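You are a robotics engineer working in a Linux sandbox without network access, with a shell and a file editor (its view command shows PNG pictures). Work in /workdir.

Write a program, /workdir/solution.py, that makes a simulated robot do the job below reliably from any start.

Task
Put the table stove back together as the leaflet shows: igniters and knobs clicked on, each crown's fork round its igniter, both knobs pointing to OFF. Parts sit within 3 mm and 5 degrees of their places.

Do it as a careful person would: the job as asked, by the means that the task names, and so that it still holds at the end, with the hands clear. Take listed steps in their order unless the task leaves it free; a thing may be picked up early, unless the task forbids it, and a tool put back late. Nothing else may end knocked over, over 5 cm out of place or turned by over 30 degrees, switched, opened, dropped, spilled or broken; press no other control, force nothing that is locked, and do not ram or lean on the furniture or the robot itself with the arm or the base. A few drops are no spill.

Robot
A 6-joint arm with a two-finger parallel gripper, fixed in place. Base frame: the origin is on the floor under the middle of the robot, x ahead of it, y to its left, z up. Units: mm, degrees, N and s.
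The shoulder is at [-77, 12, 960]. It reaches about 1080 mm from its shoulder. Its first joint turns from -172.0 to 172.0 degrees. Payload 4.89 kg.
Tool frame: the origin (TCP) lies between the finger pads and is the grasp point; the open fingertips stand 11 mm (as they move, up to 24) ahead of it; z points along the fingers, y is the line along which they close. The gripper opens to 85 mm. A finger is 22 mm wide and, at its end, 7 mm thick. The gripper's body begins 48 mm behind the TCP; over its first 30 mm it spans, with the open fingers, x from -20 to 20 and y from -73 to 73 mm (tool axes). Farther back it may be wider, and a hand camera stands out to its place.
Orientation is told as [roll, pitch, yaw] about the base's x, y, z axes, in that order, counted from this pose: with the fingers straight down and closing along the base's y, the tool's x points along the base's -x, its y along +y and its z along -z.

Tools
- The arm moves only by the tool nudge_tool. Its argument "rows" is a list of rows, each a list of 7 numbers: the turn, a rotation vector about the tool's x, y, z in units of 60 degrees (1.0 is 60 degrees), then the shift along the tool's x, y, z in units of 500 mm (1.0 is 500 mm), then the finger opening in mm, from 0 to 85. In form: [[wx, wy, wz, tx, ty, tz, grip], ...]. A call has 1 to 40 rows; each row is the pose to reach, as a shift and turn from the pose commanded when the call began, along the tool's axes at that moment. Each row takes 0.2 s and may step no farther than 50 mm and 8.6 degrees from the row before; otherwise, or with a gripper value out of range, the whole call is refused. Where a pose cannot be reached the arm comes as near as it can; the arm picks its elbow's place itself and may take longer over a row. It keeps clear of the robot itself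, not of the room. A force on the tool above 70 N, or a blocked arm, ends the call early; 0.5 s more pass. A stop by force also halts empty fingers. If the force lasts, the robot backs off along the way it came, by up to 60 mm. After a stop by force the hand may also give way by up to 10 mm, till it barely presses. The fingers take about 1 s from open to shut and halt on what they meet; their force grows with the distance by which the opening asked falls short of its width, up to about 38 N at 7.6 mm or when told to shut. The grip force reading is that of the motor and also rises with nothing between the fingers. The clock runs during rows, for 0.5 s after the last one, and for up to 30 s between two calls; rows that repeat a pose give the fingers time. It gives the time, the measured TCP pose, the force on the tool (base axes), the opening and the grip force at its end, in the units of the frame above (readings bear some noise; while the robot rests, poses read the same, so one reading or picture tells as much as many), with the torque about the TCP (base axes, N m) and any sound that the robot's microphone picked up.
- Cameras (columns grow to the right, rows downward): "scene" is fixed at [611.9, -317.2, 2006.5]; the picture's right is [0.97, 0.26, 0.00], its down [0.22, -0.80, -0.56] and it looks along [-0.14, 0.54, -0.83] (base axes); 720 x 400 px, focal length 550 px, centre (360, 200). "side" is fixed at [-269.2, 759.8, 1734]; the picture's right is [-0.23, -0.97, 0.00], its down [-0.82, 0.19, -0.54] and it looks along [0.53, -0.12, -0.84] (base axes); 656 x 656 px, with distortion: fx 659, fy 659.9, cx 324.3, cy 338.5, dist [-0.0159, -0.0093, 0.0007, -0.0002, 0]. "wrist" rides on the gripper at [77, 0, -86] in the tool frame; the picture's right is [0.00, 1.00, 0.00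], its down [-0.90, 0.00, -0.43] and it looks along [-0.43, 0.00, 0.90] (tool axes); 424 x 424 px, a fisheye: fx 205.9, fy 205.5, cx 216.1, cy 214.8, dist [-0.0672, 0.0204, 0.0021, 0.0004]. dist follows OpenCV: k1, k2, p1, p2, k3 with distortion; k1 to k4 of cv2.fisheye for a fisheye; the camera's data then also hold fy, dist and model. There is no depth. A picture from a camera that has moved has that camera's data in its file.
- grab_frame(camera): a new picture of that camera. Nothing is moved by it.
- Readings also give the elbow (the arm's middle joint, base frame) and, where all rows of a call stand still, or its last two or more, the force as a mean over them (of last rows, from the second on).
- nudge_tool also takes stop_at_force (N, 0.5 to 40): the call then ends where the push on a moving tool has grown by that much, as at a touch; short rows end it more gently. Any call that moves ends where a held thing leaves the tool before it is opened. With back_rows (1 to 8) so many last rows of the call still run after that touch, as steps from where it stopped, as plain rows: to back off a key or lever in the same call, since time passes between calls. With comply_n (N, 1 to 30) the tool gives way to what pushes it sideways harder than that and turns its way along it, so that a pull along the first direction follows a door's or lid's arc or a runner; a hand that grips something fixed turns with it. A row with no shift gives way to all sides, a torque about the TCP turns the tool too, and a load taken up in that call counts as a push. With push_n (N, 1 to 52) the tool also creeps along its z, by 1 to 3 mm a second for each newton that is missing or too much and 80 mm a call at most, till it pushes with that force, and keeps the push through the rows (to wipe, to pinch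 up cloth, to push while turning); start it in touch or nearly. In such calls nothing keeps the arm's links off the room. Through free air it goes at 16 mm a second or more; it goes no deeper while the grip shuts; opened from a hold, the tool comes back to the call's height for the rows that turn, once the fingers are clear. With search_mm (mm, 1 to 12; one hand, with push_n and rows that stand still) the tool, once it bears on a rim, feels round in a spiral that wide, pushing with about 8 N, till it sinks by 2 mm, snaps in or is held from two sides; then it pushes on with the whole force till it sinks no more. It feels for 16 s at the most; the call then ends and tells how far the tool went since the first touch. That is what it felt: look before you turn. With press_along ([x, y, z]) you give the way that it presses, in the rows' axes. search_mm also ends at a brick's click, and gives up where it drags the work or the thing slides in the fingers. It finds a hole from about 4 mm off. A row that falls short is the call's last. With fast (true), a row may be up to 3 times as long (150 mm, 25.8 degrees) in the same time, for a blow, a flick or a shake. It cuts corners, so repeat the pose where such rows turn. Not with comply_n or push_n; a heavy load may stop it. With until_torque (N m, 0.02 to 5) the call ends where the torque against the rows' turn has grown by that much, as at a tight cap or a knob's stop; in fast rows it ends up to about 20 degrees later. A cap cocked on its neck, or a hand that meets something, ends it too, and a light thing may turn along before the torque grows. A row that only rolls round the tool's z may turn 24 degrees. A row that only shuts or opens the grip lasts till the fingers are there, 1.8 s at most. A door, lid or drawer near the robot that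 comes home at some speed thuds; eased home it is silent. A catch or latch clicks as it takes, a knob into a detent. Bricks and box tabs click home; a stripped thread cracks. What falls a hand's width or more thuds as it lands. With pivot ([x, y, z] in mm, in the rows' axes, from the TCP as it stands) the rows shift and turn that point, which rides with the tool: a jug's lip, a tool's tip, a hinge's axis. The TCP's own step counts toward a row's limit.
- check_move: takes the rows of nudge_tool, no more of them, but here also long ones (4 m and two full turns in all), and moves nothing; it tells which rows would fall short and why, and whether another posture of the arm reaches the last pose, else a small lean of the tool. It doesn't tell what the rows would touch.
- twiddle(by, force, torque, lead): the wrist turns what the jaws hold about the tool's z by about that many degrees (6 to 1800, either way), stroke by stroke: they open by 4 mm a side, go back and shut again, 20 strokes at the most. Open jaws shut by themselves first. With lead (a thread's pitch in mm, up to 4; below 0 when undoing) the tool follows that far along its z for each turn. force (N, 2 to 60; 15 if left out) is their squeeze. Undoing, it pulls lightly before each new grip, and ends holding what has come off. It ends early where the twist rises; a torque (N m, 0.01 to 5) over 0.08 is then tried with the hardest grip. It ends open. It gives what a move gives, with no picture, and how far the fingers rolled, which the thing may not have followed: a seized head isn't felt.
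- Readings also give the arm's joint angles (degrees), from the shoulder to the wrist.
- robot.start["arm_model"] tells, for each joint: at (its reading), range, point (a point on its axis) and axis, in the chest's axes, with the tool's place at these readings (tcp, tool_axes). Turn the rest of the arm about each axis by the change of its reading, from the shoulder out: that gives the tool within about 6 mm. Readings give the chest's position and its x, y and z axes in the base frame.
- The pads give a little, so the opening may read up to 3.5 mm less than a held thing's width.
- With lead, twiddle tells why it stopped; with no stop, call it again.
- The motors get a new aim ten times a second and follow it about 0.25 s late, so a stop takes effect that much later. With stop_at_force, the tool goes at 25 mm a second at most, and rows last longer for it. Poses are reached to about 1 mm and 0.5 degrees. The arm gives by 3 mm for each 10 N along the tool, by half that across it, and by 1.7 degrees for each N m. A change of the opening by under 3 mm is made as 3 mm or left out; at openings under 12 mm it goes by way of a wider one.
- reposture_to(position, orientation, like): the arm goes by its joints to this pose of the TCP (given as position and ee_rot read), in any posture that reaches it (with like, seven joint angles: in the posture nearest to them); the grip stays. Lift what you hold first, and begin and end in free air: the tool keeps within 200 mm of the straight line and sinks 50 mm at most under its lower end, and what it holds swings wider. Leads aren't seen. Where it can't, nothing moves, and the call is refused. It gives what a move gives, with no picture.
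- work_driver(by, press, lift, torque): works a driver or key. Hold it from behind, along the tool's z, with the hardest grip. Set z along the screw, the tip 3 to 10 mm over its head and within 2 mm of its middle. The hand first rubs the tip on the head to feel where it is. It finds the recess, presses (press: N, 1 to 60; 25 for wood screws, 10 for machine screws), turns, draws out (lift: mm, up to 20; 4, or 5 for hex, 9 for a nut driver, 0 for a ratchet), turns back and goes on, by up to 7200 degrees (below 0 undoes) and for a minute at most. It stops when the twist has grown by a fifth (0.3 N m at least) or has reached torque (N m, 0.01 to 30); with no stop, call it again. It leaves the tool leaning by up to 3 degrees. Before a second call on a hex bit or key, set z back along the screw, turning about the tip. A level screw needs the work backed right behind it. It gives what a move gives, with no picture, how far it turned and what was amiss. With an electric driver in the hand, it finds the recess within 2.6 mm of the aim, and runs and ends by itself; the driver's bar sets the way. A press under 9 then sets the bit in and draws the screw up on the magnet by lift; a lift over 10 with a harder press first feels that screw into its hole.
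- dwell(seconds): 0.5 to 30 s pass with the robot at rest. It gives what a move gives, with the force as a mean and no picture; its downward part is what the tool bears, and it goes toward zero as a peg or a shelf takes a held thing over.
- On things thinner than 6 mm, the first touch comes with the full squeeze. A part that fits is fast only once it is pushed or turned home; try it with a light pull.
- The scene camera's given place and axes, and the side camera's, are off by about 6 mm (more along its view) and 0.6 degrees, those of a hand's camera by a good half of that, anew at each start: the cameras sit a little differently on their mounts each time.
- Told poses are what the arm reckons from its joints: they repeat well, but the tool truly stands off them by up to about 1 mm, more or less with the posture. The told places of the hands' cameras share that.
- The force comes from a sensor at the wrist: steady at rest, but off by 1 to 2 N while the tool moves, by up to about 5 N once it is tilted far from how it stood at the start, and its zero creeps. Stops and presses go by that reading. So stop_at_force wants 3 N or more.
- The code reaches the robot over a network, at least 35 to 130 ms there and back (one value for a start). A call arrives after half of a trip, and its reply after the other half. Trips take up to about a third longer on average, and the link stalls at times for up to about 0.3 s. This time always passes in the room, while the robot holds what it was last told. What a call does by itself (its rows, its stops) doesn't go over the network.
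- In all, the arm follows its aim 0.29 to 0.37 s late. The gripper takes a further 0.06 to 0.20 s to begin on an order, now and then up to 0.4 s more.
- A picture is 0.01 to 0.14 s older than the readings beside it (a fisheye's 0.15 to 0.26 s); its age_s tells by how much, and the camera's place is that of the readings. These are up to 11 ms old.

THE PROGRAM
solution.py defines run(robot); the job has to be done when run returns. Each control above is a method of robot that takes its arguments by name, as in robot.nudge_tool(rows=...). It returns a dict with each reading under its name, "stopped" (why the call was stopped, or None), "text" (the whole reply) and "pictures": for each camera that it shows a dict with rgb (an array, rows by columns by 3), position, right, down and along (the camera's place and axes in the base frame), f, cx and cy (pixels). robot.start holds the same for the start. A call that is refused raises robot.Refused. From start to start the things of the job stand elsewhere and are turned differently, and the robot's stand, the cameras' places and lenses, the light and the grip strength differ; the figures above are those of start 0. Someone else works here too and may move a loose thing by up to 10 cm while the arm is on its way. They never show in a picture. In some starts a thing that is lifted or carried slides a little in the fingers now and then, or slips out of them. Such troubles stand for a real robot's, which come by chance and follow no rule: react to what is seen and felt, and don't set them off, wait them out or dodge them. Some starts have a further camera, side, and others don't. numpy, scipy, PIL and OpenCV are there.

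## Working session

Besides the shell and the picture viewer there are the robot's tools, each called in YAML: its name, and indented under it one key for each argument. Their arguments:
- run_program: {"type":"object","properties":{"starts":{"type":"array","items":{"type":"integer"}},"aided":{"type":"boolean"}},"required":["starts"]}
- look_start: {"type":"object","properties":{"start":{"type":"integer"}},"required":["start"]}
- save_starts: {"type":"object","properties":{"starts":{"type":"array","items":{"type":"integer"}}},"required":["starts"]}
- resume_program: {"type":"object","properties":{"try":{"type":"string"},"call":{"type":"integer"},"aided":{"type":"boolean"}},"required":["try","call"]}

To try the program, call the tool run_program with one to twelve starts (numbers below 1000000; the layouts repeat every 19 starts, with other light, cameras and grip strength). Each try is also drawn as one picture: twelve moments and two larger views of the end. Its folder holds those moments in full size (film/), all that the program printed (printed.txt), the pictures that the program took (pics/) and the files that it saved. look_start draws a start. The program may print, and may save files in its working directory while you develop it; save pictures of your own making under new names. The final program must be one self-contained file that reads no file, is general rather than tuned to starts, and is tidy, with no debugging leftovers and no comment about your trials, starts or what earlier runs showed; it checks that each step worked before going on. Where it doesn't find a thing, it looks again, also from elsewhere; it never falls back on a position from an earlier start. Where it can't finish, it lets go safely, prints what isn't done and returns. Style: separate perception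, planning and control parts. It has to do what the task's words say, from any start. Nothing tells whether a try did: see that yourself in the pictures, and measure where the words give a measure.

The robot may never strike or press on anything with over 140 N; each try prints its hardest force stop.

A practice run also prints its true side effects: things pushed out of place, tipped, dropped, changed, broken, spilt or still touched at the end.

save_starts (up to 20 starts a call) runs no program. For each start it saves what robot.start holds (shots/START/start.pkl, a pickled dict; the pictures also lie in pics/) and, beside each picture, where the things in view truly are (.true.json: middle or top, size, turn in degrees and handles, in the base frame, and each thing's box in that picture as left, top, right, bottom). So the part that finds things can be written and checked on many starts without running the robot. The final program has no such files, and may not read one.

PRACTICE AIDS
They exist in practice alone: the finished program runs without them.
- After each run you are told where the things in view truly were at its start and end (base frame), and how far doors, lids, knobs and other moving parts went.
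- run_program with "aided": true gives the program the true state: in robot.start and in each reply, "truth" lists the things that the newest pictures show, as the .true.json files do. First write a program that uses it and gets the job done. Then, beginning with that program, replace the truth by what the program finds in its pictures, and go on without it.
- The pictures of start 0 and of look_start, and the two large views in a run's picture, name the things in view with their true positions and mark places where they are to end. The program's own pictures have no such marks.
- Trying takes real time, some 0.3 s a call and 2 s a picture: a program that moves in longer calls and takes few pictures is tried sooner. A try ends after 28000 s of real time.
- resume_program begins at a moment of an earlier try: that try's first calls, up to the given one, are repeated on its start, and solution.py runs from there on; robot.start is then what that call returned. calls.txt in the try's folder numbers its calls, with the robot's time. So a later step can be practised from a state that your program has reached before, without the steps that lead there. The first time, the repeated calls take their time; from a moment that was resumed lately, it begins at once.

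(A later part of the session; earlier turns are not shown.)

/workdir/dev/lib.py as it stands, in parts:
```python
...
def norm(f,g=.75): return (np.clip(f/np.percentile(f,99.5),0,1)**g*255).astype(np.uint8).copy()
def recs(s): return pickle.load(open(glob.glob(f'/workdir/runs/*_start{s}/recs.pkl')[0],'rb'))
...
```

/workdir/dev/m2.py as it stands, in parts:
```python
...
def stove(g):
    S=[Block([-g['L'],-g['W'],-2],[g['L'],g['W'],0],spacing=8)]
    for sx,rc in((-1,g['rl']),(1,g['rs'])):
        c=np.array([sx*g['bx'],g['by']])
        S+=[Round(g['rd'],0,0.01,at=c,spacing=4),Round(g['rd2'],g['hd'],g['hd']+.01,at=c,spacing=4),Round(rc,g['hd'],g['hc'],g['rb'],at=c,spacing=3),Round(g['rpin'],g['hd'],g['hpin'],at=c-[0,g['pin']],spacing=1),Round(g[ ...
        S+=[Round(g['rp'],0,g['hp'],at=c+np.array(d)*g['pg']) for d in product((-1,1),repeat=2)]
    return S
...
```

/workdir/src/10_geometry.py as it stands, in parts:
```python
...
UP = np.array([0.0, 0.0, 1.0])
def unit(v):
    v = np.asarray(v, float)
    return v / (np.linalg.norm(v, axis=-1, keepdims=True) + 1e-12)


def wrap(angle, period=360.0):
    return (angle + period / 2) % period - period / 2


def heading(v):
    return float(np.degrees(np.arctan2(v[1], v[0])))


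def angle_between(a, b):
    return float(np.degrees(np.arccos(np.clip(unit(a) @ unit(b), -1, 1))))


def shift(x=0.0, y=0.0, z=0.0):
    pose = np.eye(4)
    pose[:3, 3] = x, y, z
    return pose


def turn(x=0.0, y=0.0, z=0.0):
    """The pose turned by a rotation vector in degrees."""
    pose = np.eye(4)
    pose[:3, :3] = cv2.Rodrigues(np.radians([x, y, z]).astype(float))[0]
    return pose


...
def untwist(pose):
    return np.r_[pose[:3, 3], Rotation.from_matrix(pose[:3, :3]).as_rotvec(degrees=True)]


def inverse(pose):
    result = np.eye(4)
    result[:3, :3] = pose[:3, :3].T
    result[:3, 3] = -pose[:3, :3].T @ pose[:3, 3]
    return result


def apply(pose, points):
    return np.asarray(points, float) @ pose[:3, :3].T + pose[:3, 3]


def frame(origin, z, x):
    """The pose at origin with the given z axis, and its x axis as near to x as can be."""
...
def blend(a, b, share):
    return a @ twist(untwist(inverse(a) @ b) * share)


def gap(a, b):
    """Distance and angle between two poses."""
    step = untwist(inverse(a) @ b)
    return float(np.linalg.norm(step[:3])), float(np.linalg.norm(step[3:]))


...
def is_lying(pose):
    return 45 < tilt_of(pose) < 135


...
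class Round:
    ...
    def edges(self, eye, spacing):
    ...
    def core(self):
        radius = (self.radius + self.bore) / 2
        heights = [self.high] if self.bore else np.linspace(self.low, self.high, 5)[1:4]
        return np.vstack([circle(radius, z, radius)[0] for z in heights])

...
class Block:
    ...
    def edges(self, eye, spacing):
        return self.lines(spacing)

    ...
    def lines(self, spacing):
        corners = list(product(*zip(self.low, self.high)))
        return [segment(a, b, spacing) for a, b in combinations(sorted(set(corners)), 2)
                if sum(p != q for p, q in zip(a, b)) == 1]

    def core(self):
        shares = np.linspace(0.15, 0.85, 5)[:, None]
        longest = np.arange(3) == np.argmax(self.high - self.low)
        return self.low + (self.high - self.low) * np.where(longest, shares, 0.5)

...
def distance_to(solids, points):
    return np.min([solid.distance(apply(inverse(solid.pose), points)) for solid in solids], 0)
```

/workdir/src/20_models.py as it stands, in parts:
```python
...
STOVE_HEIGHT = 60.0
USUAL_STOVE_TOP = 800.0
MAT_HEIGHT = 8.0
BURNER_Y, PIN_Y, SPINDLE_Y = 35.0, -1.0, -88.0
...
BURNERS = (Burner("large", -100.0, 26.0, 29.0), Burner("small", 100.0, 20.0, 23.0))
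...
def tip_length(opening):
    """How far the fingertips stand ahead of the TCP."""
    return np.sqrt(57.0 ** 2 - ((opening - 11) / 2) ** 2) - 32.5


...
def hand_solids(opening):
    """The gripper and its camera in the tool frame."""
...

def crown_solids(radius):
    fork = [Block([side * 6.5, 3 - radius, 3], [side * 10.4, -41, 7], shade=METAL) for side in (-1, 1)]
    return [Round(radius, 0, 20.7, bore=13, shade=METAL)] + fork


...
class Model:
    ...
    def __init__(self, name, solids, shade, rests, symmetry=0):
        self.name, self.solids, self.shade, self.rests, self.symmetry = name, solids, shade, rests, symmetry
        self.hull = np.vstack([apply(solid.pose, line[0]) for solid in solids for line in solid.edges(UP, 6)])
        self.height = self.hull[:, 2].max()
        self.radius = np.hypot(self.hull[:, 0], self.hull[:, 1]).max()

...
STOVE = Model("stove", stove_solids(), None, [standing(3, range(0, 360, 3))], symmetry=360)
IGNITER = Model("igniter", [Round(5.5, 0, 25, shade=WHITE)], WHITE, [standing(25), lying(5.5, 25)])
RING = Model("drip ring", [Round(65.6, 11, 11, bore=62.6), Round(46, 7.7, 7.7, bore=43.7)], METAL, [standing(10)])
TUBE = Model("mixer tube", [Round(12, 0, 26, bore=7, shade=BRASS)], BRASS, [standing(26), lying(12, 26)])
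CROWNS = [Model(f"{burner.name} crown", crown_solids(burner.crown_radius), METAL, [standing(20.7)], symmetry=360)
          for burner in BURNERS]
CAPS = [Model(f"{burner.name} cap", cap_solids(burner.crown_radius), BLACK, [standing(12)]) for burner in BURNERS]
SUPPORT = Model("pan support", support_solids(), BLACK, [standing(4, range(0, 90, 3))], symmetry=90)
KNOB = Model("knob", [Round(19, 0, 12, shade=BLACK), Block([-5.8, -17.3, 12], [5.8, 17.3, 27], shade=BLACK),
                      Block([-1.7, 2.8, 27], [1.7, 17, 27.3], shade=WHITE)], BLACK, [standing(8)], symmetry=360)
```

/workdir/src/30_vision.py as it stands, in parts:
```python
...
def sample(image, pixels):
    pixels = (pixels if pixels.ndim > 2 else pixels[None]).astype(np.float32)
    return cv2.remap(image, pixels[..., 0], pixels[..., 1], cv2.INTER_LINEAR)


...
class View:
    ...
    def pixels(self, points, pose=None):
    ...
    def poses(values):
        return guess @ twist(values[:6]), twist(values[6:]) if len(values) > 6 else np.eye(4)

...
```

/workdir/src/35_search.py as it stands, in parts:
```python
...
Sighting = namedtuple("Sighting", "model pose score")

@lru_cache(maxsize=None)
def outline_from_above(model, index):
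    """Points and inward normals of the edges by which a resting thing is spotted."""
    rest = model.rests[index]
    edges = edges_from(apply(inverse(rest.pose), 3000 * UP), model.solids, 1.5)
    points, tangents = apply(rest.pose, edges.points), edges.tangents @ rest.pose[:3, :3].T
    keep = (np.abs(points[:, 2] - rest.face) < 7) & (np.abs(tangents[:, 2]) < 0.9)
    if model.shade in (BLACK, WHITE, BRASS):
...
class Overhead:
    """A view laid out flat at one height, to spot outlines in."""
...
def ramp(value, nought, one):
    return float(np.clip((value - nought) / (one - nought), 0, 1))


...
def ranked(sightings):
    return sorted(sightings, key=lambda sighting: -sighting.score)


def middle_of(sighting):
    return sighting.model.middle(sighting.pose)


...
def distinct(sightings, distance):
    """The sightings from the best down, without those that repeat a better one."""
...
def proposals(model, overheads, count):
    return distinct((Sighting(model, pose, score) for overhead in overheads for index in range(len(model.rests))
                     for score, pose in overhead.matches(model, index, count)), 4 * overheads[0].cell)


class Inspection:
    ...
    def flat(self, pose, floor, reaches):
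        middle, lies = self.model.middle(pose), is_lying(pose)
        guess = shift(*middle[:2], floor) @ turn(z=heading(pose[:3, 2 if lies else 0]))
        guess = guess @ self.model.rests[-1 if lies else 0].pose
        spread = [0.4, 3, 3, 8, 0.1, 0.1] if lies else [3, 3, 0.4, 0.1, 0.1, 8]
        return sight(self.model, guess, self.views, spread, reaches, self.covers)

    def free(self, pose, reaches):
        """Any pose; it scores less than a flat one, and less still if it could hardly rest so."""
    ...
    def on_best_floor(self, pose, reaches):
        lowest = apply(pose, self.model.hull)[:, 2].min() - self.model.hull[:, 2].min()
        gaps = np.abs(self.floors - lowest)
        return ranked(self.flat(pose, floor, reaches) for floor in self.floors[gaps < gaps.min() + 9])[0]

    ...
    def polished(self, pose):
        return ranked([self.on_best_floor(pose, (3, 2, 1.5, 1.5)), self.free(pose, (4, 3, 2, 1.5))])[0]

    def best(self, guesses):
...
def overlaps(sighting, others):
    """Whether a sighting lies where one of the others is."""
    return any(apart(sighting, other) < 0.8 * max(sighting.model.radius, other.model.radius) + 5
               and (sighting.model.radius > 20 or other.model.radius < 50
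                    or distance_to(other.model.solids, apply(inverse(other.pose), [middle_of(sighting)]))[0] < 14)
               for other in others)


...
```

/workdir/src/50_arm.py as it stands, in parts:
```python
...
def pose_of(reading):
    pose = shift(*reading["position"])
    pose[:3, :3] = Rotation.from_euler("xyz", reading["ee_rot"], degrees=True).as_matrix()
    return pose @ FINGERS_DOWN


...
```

View /workdir/tmp/a.png

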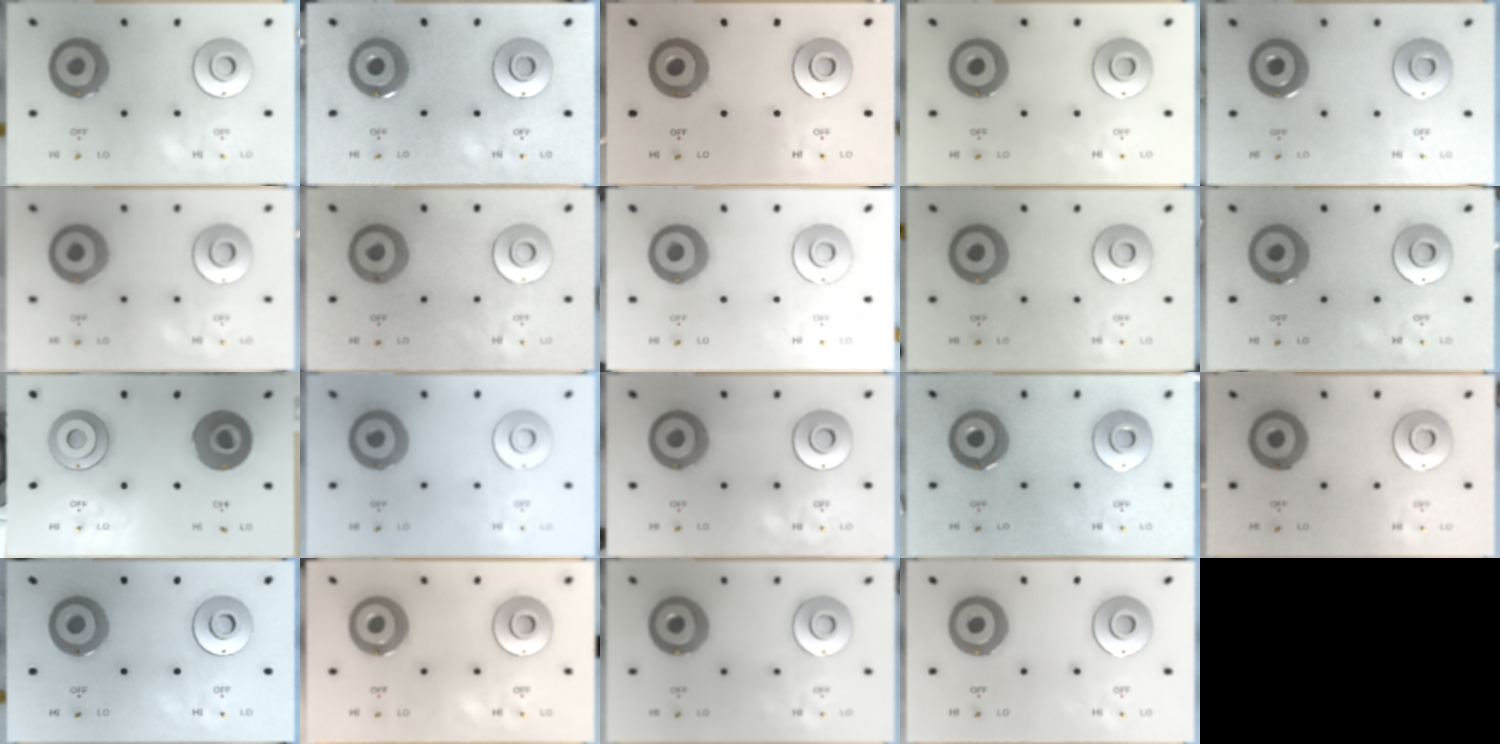

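```bash
cd /workdir; python3 - <<'E'
s=open('src/20_models.py').read()
s=s.replace('''        self.hull = np.vstack([apply(solid.pose, line[0]) for solid in solids for line in solid.edges(UP, 6)])
''','''        clouds = [apply(solid.pose, np.vstack([line[0] for line in solid.edges(UP, 6)])) for solid in solids]
        self.hull = np.vstack(clouds)
        self.starts = np.cumsum([0] + [len(cloud) for cloud in clouds[:-1]])
''')
s=s.replace('''def crown_solids(''','''@lru_cache(maxsize=None)
def hand_points(opening):
    return np.vstack([line[0] for solid in hand_solids(opening) for line in solid.lines(5)]
                     + [list(product(*zip(solid.low, solid.high))) for solid in hand_solids(opening)])


def crown_solids(''')
open('src/20_models.py','w').write(s)
s=open('src/35_search.py').read()
s=s.replace('''        guess = shift(*middle[:2], floor) @ turn(z=heading(pose[:3, 2 if lies else 0]))
''','''        guess = shift(*middle[:2], floor) @ turn(z=heading(pose[:3, 2 if lies else 0]))
''')
s=s.replace('''        return ranked([self.on_best_floor(pose, (3, 2, 1.5, 1.5)), self.free(pose, (4, 3, 2, 1.5))])[0]
''','''        """The best sighting close by; a round thing's x axis is made to point a set way."""
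        best = ranked([self.on_best_floor(pose, (3, 2, 1.5, 1.5)), self.free(pose, (4, 3, 2, 1.5))])[0]
        if self.model.symmetry:
            return best
        return best._replace(pose=frame(best.pose[:3, 3], best.pose[:3, 2], -UP if is_lying(best.pose) else [1, 0, 0]))
''')
s+='''

def stove_guesses(views):
    """Poses of the stove that pictures from afar suggest, the likeliest first."""
    overheads = [Overhead(view, [400, 200], 800, USUAL_STOVE_TOP, 4.0) for view in views]
    return [guess.pose for guess in distinct(proposals(STOVE, overheads, 2), 100)]


def spot_stove(view, covers=()):
    """The stove's pose in a view from above it, or None."""
    for level in USUAL_STOVE_TOP + np.array([0, -25, 25]):
        guesses = proposals(STOVE, [Overhead(view, view.eye, 400, level, 3.0)], 2)
        fits = [fit(STOVE, guess.pose @ turn(z=angle), [view], [20, 20, 10, 1, 1, 5], (8, 5, 3, 2), covers)
                for guess in guesses for angle in (0, 180)]
        good = [result for result in fits if result.support[0] > 0.45]
        if good:
            return max(good, key=lambda result: result.support[0]).pose
    return None


def calibrate(stove, views):
    """The stove's exact pose and the camera's place on the hand, or None if the views disagree."""
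    result = fit(STOVE, stove, views, [10, 10, 10, 0.3, 0.3, 3], (10, 8, 6, 4, 3, 2, 1.5, 1.5),
                 mount_spread=[4, 4, 6, 0.6, 0.6, 0.6])
    if not (result.support > 0.4).all():
        return None
    level = shift(*result.pose[:3, 3]) @ turn(z=heading(result.pose[:3, 0]))
    return level, inverse(views[0].tool) @ views[0].pose


def socket_darkness(pose, view):
    """How much darker than its body the middle of the igniter's end is that faces the camera."""
    end = IGNITER.height * (apply(inverse(pose), view.eye)[2] > 0)
    middle = np.array([[x, y, end] for x, y in product(np.arange(-3, 3.1, 0.5), repeat=2) if np.hypot(x, y) <= 3])
    brightness = [sample(view.image, view.pixels(apply(pose, points)))[0].sum(1)
                  for points in (middle, IGNITER.solids[0].core())]
    return 1 - np.percentile(brightness[0], 20) / np.median(brightness[1])


def end_for_end(model, pose):
    return pose @ shift(z=model.height) @ turn(x=180)
'''
open('src/35_search.py','w').write(s)
E
cat > src/40_planning.py <<'E'

# ======================================================================================
# Planning
# ======================================================================================

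FINGERS_DOWN = np.diag([-1.0, 1.0, -1.0, 1.0])
FULL_OPENING = 85
LONGEST_STRETCH = 806.0
SPARE_SPOT = shift(0, -82)

Job = namedtuple("Job", "name model seat")
Grasp = namedtuple("Grasp", "tool opening cost")
Plan = namedtuple("Plan", "grasp goals seats cost")

# How a part is handled: its width between the pads; the places for the pads' middle, which close
# along y; how low they go on it, and how much lower with the hand leaning fully; how far above its
# seat it first can meet something; how far above it may stop and be in; whether it clicks on.
Handling = namedtuple("Handling", "width places low sink depth slack clicks")


def spins(step):
    return [turn(z=angle) for angle in range(0, 360, step)]


def either_way(places):
    return [place @ flip for place in places for flip in spins(180)]


HANDLING = {
    IGNITER: Handling(10.8, spins(15), 14, 0, 8, 9.5, True),
    RING: Handling(22.6, either_way(spin @ shift(y=54.4) for spin in spins(15)), 3.5, 0, 34, 4, False),
    TUBE: Handling(24, spins(15), 14, 0, 12, 3, False),
    SUPPORT: Handling(6, either_way(spin @ shift(x=48) for spin in spins(90)), 46, 9, 12, 2.5, False),
    KNOB: Handling(12, either_way([turn(z=90)]), 14, 0.5, 11, 4, True),
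    **{crown: Handling(2 * burner.crown_radius, spins(15), 6, 0, 15, 3, False)
       for crown, burner in zip(CROWNS, BURNERS)},
    **{cap: Handling(2 * burner.crown_radius, spins(15), 7, 2.5, 6, 3, False) for cap, burner in zip(CAPS, BURNERS)},
}


def leaflet_jobs():
    """The parts and their seats on the stove, in the leaflet's order."""
    steps = [([IGNITER] * 2, PIN_Y, 5), ([RING] * 2, BURNER_Y, 0), ([TUBE] * 2, BURNER_Y, 5), (CROWNS, BURNER_Y, 16.7),
             (CAPS, BURNER_Y, 32), ([SUPPORT] * 2, BURNER_Y, 0), ([KNOB] * 2, SPINDLE_Y, 0)]
    return [Job(f"{model.name} of the {burner.name} burner", model, shift(burner.x, y, z))
            for models, y, z in steps for model, burner in zip(models, BURNERS)]


def raised(pose, height):
    return shift(z=height) @ pose


def backed(tool, distance):
    """The hand drawn back, as nearly upward as its pads can slide along what they enclose."""
    return shift(*(distance * unit(UP - tool[2, 1] * tool[:3, 1]))) @ tool


def pinch(place, lean, low, width, inset=None):
    """The hand at a place, leaning about its closing line.

    The pads' lowest corner is at the height low, and reaches past the place by inset.
    """
    inset = max(3.0, 11 * (1 - abs(lean) / 35)) if inset is None else inset
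    side = 1 if lean >= 0 else -1
    return (place @ shift(side * inset, 0, low) @ FINGERS_DOWN @ turn(y=lean)
            @ shift(side * 11, 0, -tip_length(width)))


def openings(width):
    """Openings with which to come down round a part, and what each costs."""
    return [(round(width) + 16, 0.0), (round(width) + 9, 1.5)]


def upright_grasps(model):
    handling = HANDLING[model]
    leans = (0, 6, -6) if model is RING else (0, 8, -8, 16, -16, 25, -25, 35, -35)
    return [Grasp(pinch(place, lean, handling.low - handling.sink * abs(lean) / 35, handling.width),
                  opening, cost + (lean / 15) ** 2)
            for place in handling.places for lean in leans for opening, cost in openings(handling.width)]


def lying_grasps(model):
    """Grasps across a lying cylinder."""
    width, level = HANDLING[model].width, inverse(model.rests[-1].pose)
    grasps = []
    for place, lean, roll, (opening, cost) in product(spins(180), (0, 12, -12, 25, -25), (0, 7, -7, 14, -14),
                                                      [(round(width) + 12, 0), (round(width) + 7, 1.5)]):
        rolled = shift(z=model.radius) @ turn(x=roll) @ shift(z=-model.radius)
        low = 1 + (opening / 2 + 7) * abs(np.sin(np.radians(roll)))
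        if low < model.radius:
            grasps.append(Grasp(level @ rolled @ pinch(place, lean, low, width), opening,
                                cost + (lean / 25) ** 2 + (roll / 6) ** 2))
    return grasps


def raising_grasps(model):
    """Grasps from beyond a lying cylinder's top end, with which it can be stood on its foot."""
    width, level = HANDLING[model].width, inverse(model.rests[-1].pose)
    return [Grasp(level @ pinch(np.eye(4), lean, 1, width, 6.5), round(width) + 12, ((lean - 50) / 5) ** 2)
            for lean in (50, 55, 45)]


class Room:
    """What is known of the robot's surroundings, and what the hand can do in them."""

    def __init__(self, shoulder):
        self.shoulder = shoulder
        self.stove = None
        self.loose = []
        self.fitted = []

    @property
    def top(self):
        return USUAL_STOVE_TOP if self.stove is None else self.stove[2, 3]

    @property
    def floors(self):
        return self.top + np.array([-STOVE_HEIGHT, MAT_HEIGHT - STOVE_HEIGHT, 0])

    def seated(self):
        return [Sighting(job.model, self.stove @ job.seat, 1.0) for job in self.fitted]

    def covers(self):
        return [(STOVE, self.stove)] + [(model, pose) for model, pose, _ in self.seated()]

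    def things(self):
        return [] if self.stove is None else self.covers() + [(model, pose) for model, pose, _ in self.loose]

    def hints(self, model):
        return ranked(sighting for sighting in self.loose if sighting.model is model)

    def forget(self, sighting):
        self.loose = [other for other in self.loose if other is not sighting]

    def note(self, sighting):
        """Enters a sighting in place of those that it contradicts."""
        self.loose = [other for other in self.loose if not overlaps(sighting, [other])] + [sighting]

    def azimuth(self, point):
        return heading(np.asarray(point)[:2] - self.shoulder[:2])

    def posture(self, tool):
        """How far the arm is stretched, and how far its wrist is turned from having the camera inward."""
        wrist = tool[:3, 3] - 242 * tool[:3, 2] - self.shoulder
        plane = np.arctan2(wrist[1], wrist[0]) - np.arcsin(min(1, 134 / np.hypot(*wrist[:2])))
        normal = np.array([-np.sin(plane), np.cos(plane), 0])
        outward = unit(np.cross(tool[:3, 2], normal))
        return np.linalg.norm(wrist - 134 * normal - 100 * outward), heading(-outward @ tool[:3, :2])

    def within_reach(self, tool):
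        inward = unit((self.shoulder - tool[:3, 3]) * [1, 1, 0])
        for _ in range(200):
            if self.posture(tool)[0] <= LONGEST_STRETCH:
                break
            tool = shift(*(2 * inward)) @ tool
        return tool

    def awkwardness(self, tool):
        stretch, roll = self.posture(tool)
        stretch = max(stretch, self.posture(backed(tool, 35))[0])
        if stretch > LONGEST_STRETCH or abs(roll) > 165:
            return np.inf
        return (roll / 130) ** 2 + ramp(stretch, 785, LONGEST_STRETCH) + (angle_between(tool[:3, 2], -UP) / 30) ** 2

    def crowding(self, tool, opening, things):
        """Nought where the hand is well clear of everything, above 20 where it touches something."""
        points = apply(tool, hand_points(opening))
        gaps = [distance_to(STOVE.solids[:1], apply(inverse(self.stove), points)).min()]
        for model, pose in things:
            if np.linalg.norm((pose - tool)[:2, 3]) < model.radius + 200:
                distances = distance_to(hand_solids(opening), apply(inverse(tool) @ pose, model.hull))
                gaps += list(np.minimum.reduceat(distances, model.starts))
        table, mat, _ = self.floors
        lowest, lowest_bulk = points[:, 2].min(), points[hand_points(opening)[:, 2] < -45, 2].min()
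        return (sum(2 * ramp(gap, 8, 0) ** 2 + 20 * ramp(gap, 0, -1.5) - min(gap, 0) for gap in gaps)
                + 3 * ramp(lowest, mat + 0.5, mat - 1) + 20 * ramp(lowest, table + 0.3, table - 1)
                + 20 * ramp(lowest_bulk, mat + 50, mat) ** 2)

    def cheapest(self, choices, limit=np.inf):
        """Of (tool, opening, cost) choices, the one with least cost in all: its index and that cost."""
        costs = [cost + self.awkwardness(tool) for tool, _, cost in choices]
        things, best = self.things(), None
        for index in np.argsort(costs):
            if costs[index] >= limit:
                break
            total = costs[index] + self.crowding(*choices[index][:2], things)
            if total < limit:
                best, limit = index, total
        return best, limit

    def placing(self, model, held, goals, limit=np.inf):
        """The hand's pose that best brings a held part to one of the goals (or None), and its cost."""
        tools = [goal @ inverse(held) for goal in goals]
        index, cost = self.cheapest([(tool, round(HANDLING[model].width) + 7, 0) for tool in tools], limit)
        return None if index is None else tools[index], cost

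    def transfer(self, sighting, grasps, goals, seats):
        """The best way to take a part with one of the grasps to one of the goals."""
        best, things = Plan(None, goals, seats, np.inf), self.things()
        costs = [grasp.cost + self.awkwardness(sighting.pose @ grasp.tool) for grasp in grasps]
        least = min(self.placing(sighting.model, inverse(grasps[index].tool), goals)[1] for index in np.argsort(costs)[:6])
        for index in np.argsort(costs):
            grasp, cost = grasps[index], costs[index]
            if cost + min(least, 10) - 1 >= best.cost or np.isinf(cost):
                break
            cost += self.crowding(sighting.pose @ grasp.tool, grasp.opening, things)
            if cost + min(least, 10) - 1 < best.cost:
                tool, more = self.placing(sighting.model, inverse(grasp.tool), goals, best.cost - cost)
                if tool is not None:
                    best = Plan(grasp, goals, seats, cost + more)
        return best

    def seats(self, job):
        return [self.stove @ job.seat @ spin for spin in spins(job.model.symmetry or 15)]

    def spare_stands(self):
        return [self.stove @ SPARE_SPOT @ spin for spin in spins(15)]

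    def spare_beds(self, model):
        """Poses for a cylinder to lie in on the stove, across the arm, so that both ends can be reached."""
        spot = (self.stove @ SPARE_SPOT)[:3, 3]
        return [shift(*spot) @ turn(z=self.azimuth(spot) + angle) @ model.rests[-1].pose for angle in (90, -90)]

    def can_raise(self, sighting):
        """Whether a lying part is where it can be stood up, whichever its top end is."""
        tool = raising_grasps(sighting.model)[0].tool
        return (abs(middle_of(sighting)[2] - sighting.model.radius - self.top) < 2 and abs(sighting.pose[2, 2]) < 0.1
                and all(self.cheapest([(pose @ tool, 24, 0)])[1] < 20
                        for pose in (sighting.pose, end_for_end(sighting.model, sighting.pose))))

    def plan(self, job, sighting, direct):
        """The next move of a part: to its seat if that can be, or else to a better pose on the stove."""
        model = job.model
        if is_lying(sighting.pose):
            if self.can_raise(sighting):
                return self.transfer(sighting, raising_grasps(model), self.spare_stands(), False)
            return self.transfer(sighting, lying_grasps(model), self.spare_beds(model), False)
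        plan = self.transfer(sighting, upright_grasps(model), self.seats(job), True)
        if model.radius < 50 and (plan.cost > 20 or not direct):
            detour = self.transfer(sighting, upright_grasps(model), self.spare_stands(), False)
            if detour.cost < plan.cost - 10 or not direct:
                return detour
        return plan

    def viewpoint(self, target, distance, roll):
        """The hand pointing at the target from above, leaning outward no more than its reach demands."""
        for lean in range(0, 60, 3):
            tool = (shift(*target) @ turn(z=self.azimuth(target)) @ turn(y=-lean) @ turn(z=roll)
                    @ FINGERS_DOWN @ shift(z=-distance))
            if self.posture(tool)[0] < LONGEST_STRETCH - 10:
                break
        return self.within_reach(self.over(tool, self.ceiling(tool, tool) + 15, hand_points(FULL_OPENING)))

    def end_views(self, sighting):
        """Poses from which the camera sees one end of a lying cylinder each."""
        return [shift(*middle_of(sighting)) @ turn(z=heading(sighting.pose[:3, 2]) + angle) @ turn(y=-20)
                @ FINGERS_DOWN @ shift(z=-50) for angle in (0, 180)]

    def row_frame(self):
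        """A frame at the stove with x away from the robot and y along one of the stove's edges."""
        azimuth = self.azimuth(self.stove[:3, 3])
        return shift(*self.stove[:3, 3]) @ turn(z=azimuth + wrap(heading(self.stove[:3, 0]) - azimuth, 90))

    def calibration_views(self):
        views = [((20, 0, 130), 0, 0), ((-10, -50, 80), 70, 0), ((-10, 50, 80), -70, 0),
                 ((0, -70, 70), 0, 25), ((0, 70, 70), 0, -25), ((20, 0, 60), 0, 0)]
        return [self.within_reach(self.row_frame() @ shift(*place) @ turn(z=yaw) @ FINGERS_DOWN @ turn(x=roll))
                for place, yaw, roll in views]

    def survey_views(self, tier):
        """Poses from which to look for parts; each tier looks from other places."""
        places = [[(60, y, 230) for y in (-420, -220, 0, 220, 420)],
                  [(x, y, 150) for x, sign in ((-20, -1), (150, 1)) for y in sign * np.arange(-480, 481, 160)],
                  [(x, y, 210) for x, sign in ((-130, -1), (110, 1)) for y in sign * np.arange(-660, 661, 220)]]
        return [self.within_reach(self.row_frame() @ shift(*place) @ FINGERS_DOWN) for place in places[tier]]

    def ceiling(self, start, end):
        """The height of the highest thing near the level way between two poses."""
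        if self.stove is None:
            return self.top + 150
        points = np.vstack([apply(pose, model.hull) for model, pose in self.things()])
        offsets, way = points[:, :2] - start[:2, 3], (end - start)[:2, 3]
        along = np.clip(offsets @ way / (way @ way + 1e-6), 0, 1)
        near = np.linalg.norm(offsets - along[:, None] * way, axis=1) < 160
        return max(points[near, 2].max(initial=0), self.top)

    @staticmethod
    def over(tool, level, points):
        """The pose raised so that none of the tool's points is below the level."""
        return raised(tool, max(0, level - apply(tool, points)[:, 2].min()))

    def waypoints(self, start, end, step):
        """Poses on the straight way to end; the wrist turns the way that keeps it off its stop."""
        yaws = []
        for pose in (start, end):
            rough = self.azimuth(pose[:3, 3]) - 12 + self.posture(pose)[1]
            yaws.append(rough + wrap(heading(pose[:3, 1]) - 90 - rough))
        leans = [turn(z=-yaw) @ shift(*-pose[:3, 3]) @ pose for yaw, pose in zip(yaws, (start, end))]
        angle = abs(yaws[1] - yaws[0]) + gap(*leans)[1]
        way = end[:3, 3] - start[:3, 3]
        count = int(np.ceil(max(np.linalg.norm(way) / step, angle / 7.5, 1)))
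        return [shift(*(start[:3, 3] + share * way)) @ turn(z=yaws[0] + share * (yaws[1] - yaws[0]))
                @ blend(*leans, share) for share in np.arange(1, count + 1) / count]

    def route(self, start, end, points):
        """Poses that lead over everything from above start to above end, for a tool with these points."""
        level = self.ceiling(start, end) + 12
        start, end = (self.over(pose, level, points) for pose in (start, end))
        return [self.within_reach(self.over(pose, level, points)) for pose in [start] + self.waypoints(start, end, 40)]
E
cd dev; cat > t13.py <<'E'
__name__='x'; exec(open('t2.py').read())
R=recs(19); st=R[0]; sh=np.array(st['chest position'])+st['arm_model']['point'][0]; room=Room(sh); print(sh)
T=pose_of(st); print(room.posture(T),st['joint angles'],room.azimuth(T[:3,3]))
print(untwist(pinch(np.eye(4),30,1,11)),apply(pinch(np.eye(4),30,1,11),[[11,0,24.5],[-11,0,24.5]]),apply(pinch(np.eye(4),0,1,11),[[11,0,24.5],[-11,0,24.5]]))
g=raising_grasps(IGNITER)[0].tool; print(np.round(IGNITER.rests[1].pose@g,2)); print(apply(g,[[11,0,24.5],[-11,0,24.5]]))
E
python3 t13.py
```

```text
[ 59.9   0.2 960.1]
(np.float64(552.827667611804), -7.881891269529932) [7.9, -0.5, 0.0, 94.9, 94.4, 90.0, 7.9] 23.270102188424623
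[   5.72    0.     27.72   -0.   -150.     -0.  ] [[-16.05   0.    12.  ]
 [  3.     0.     1.  ]] [[-11.   0.   1.]
 [ 11.   0.   1.]]
[[-0.64  0.   -0.77 18.2 ]
 [ 0.    1.    0.    0.  ]
 [ 0.77  0.   -0.64 25.17]
 [ 0.    0.    0.    1.  ]]
[[-12.35   0.     4.86]
 [  4.5    0.    19.  ]]
```

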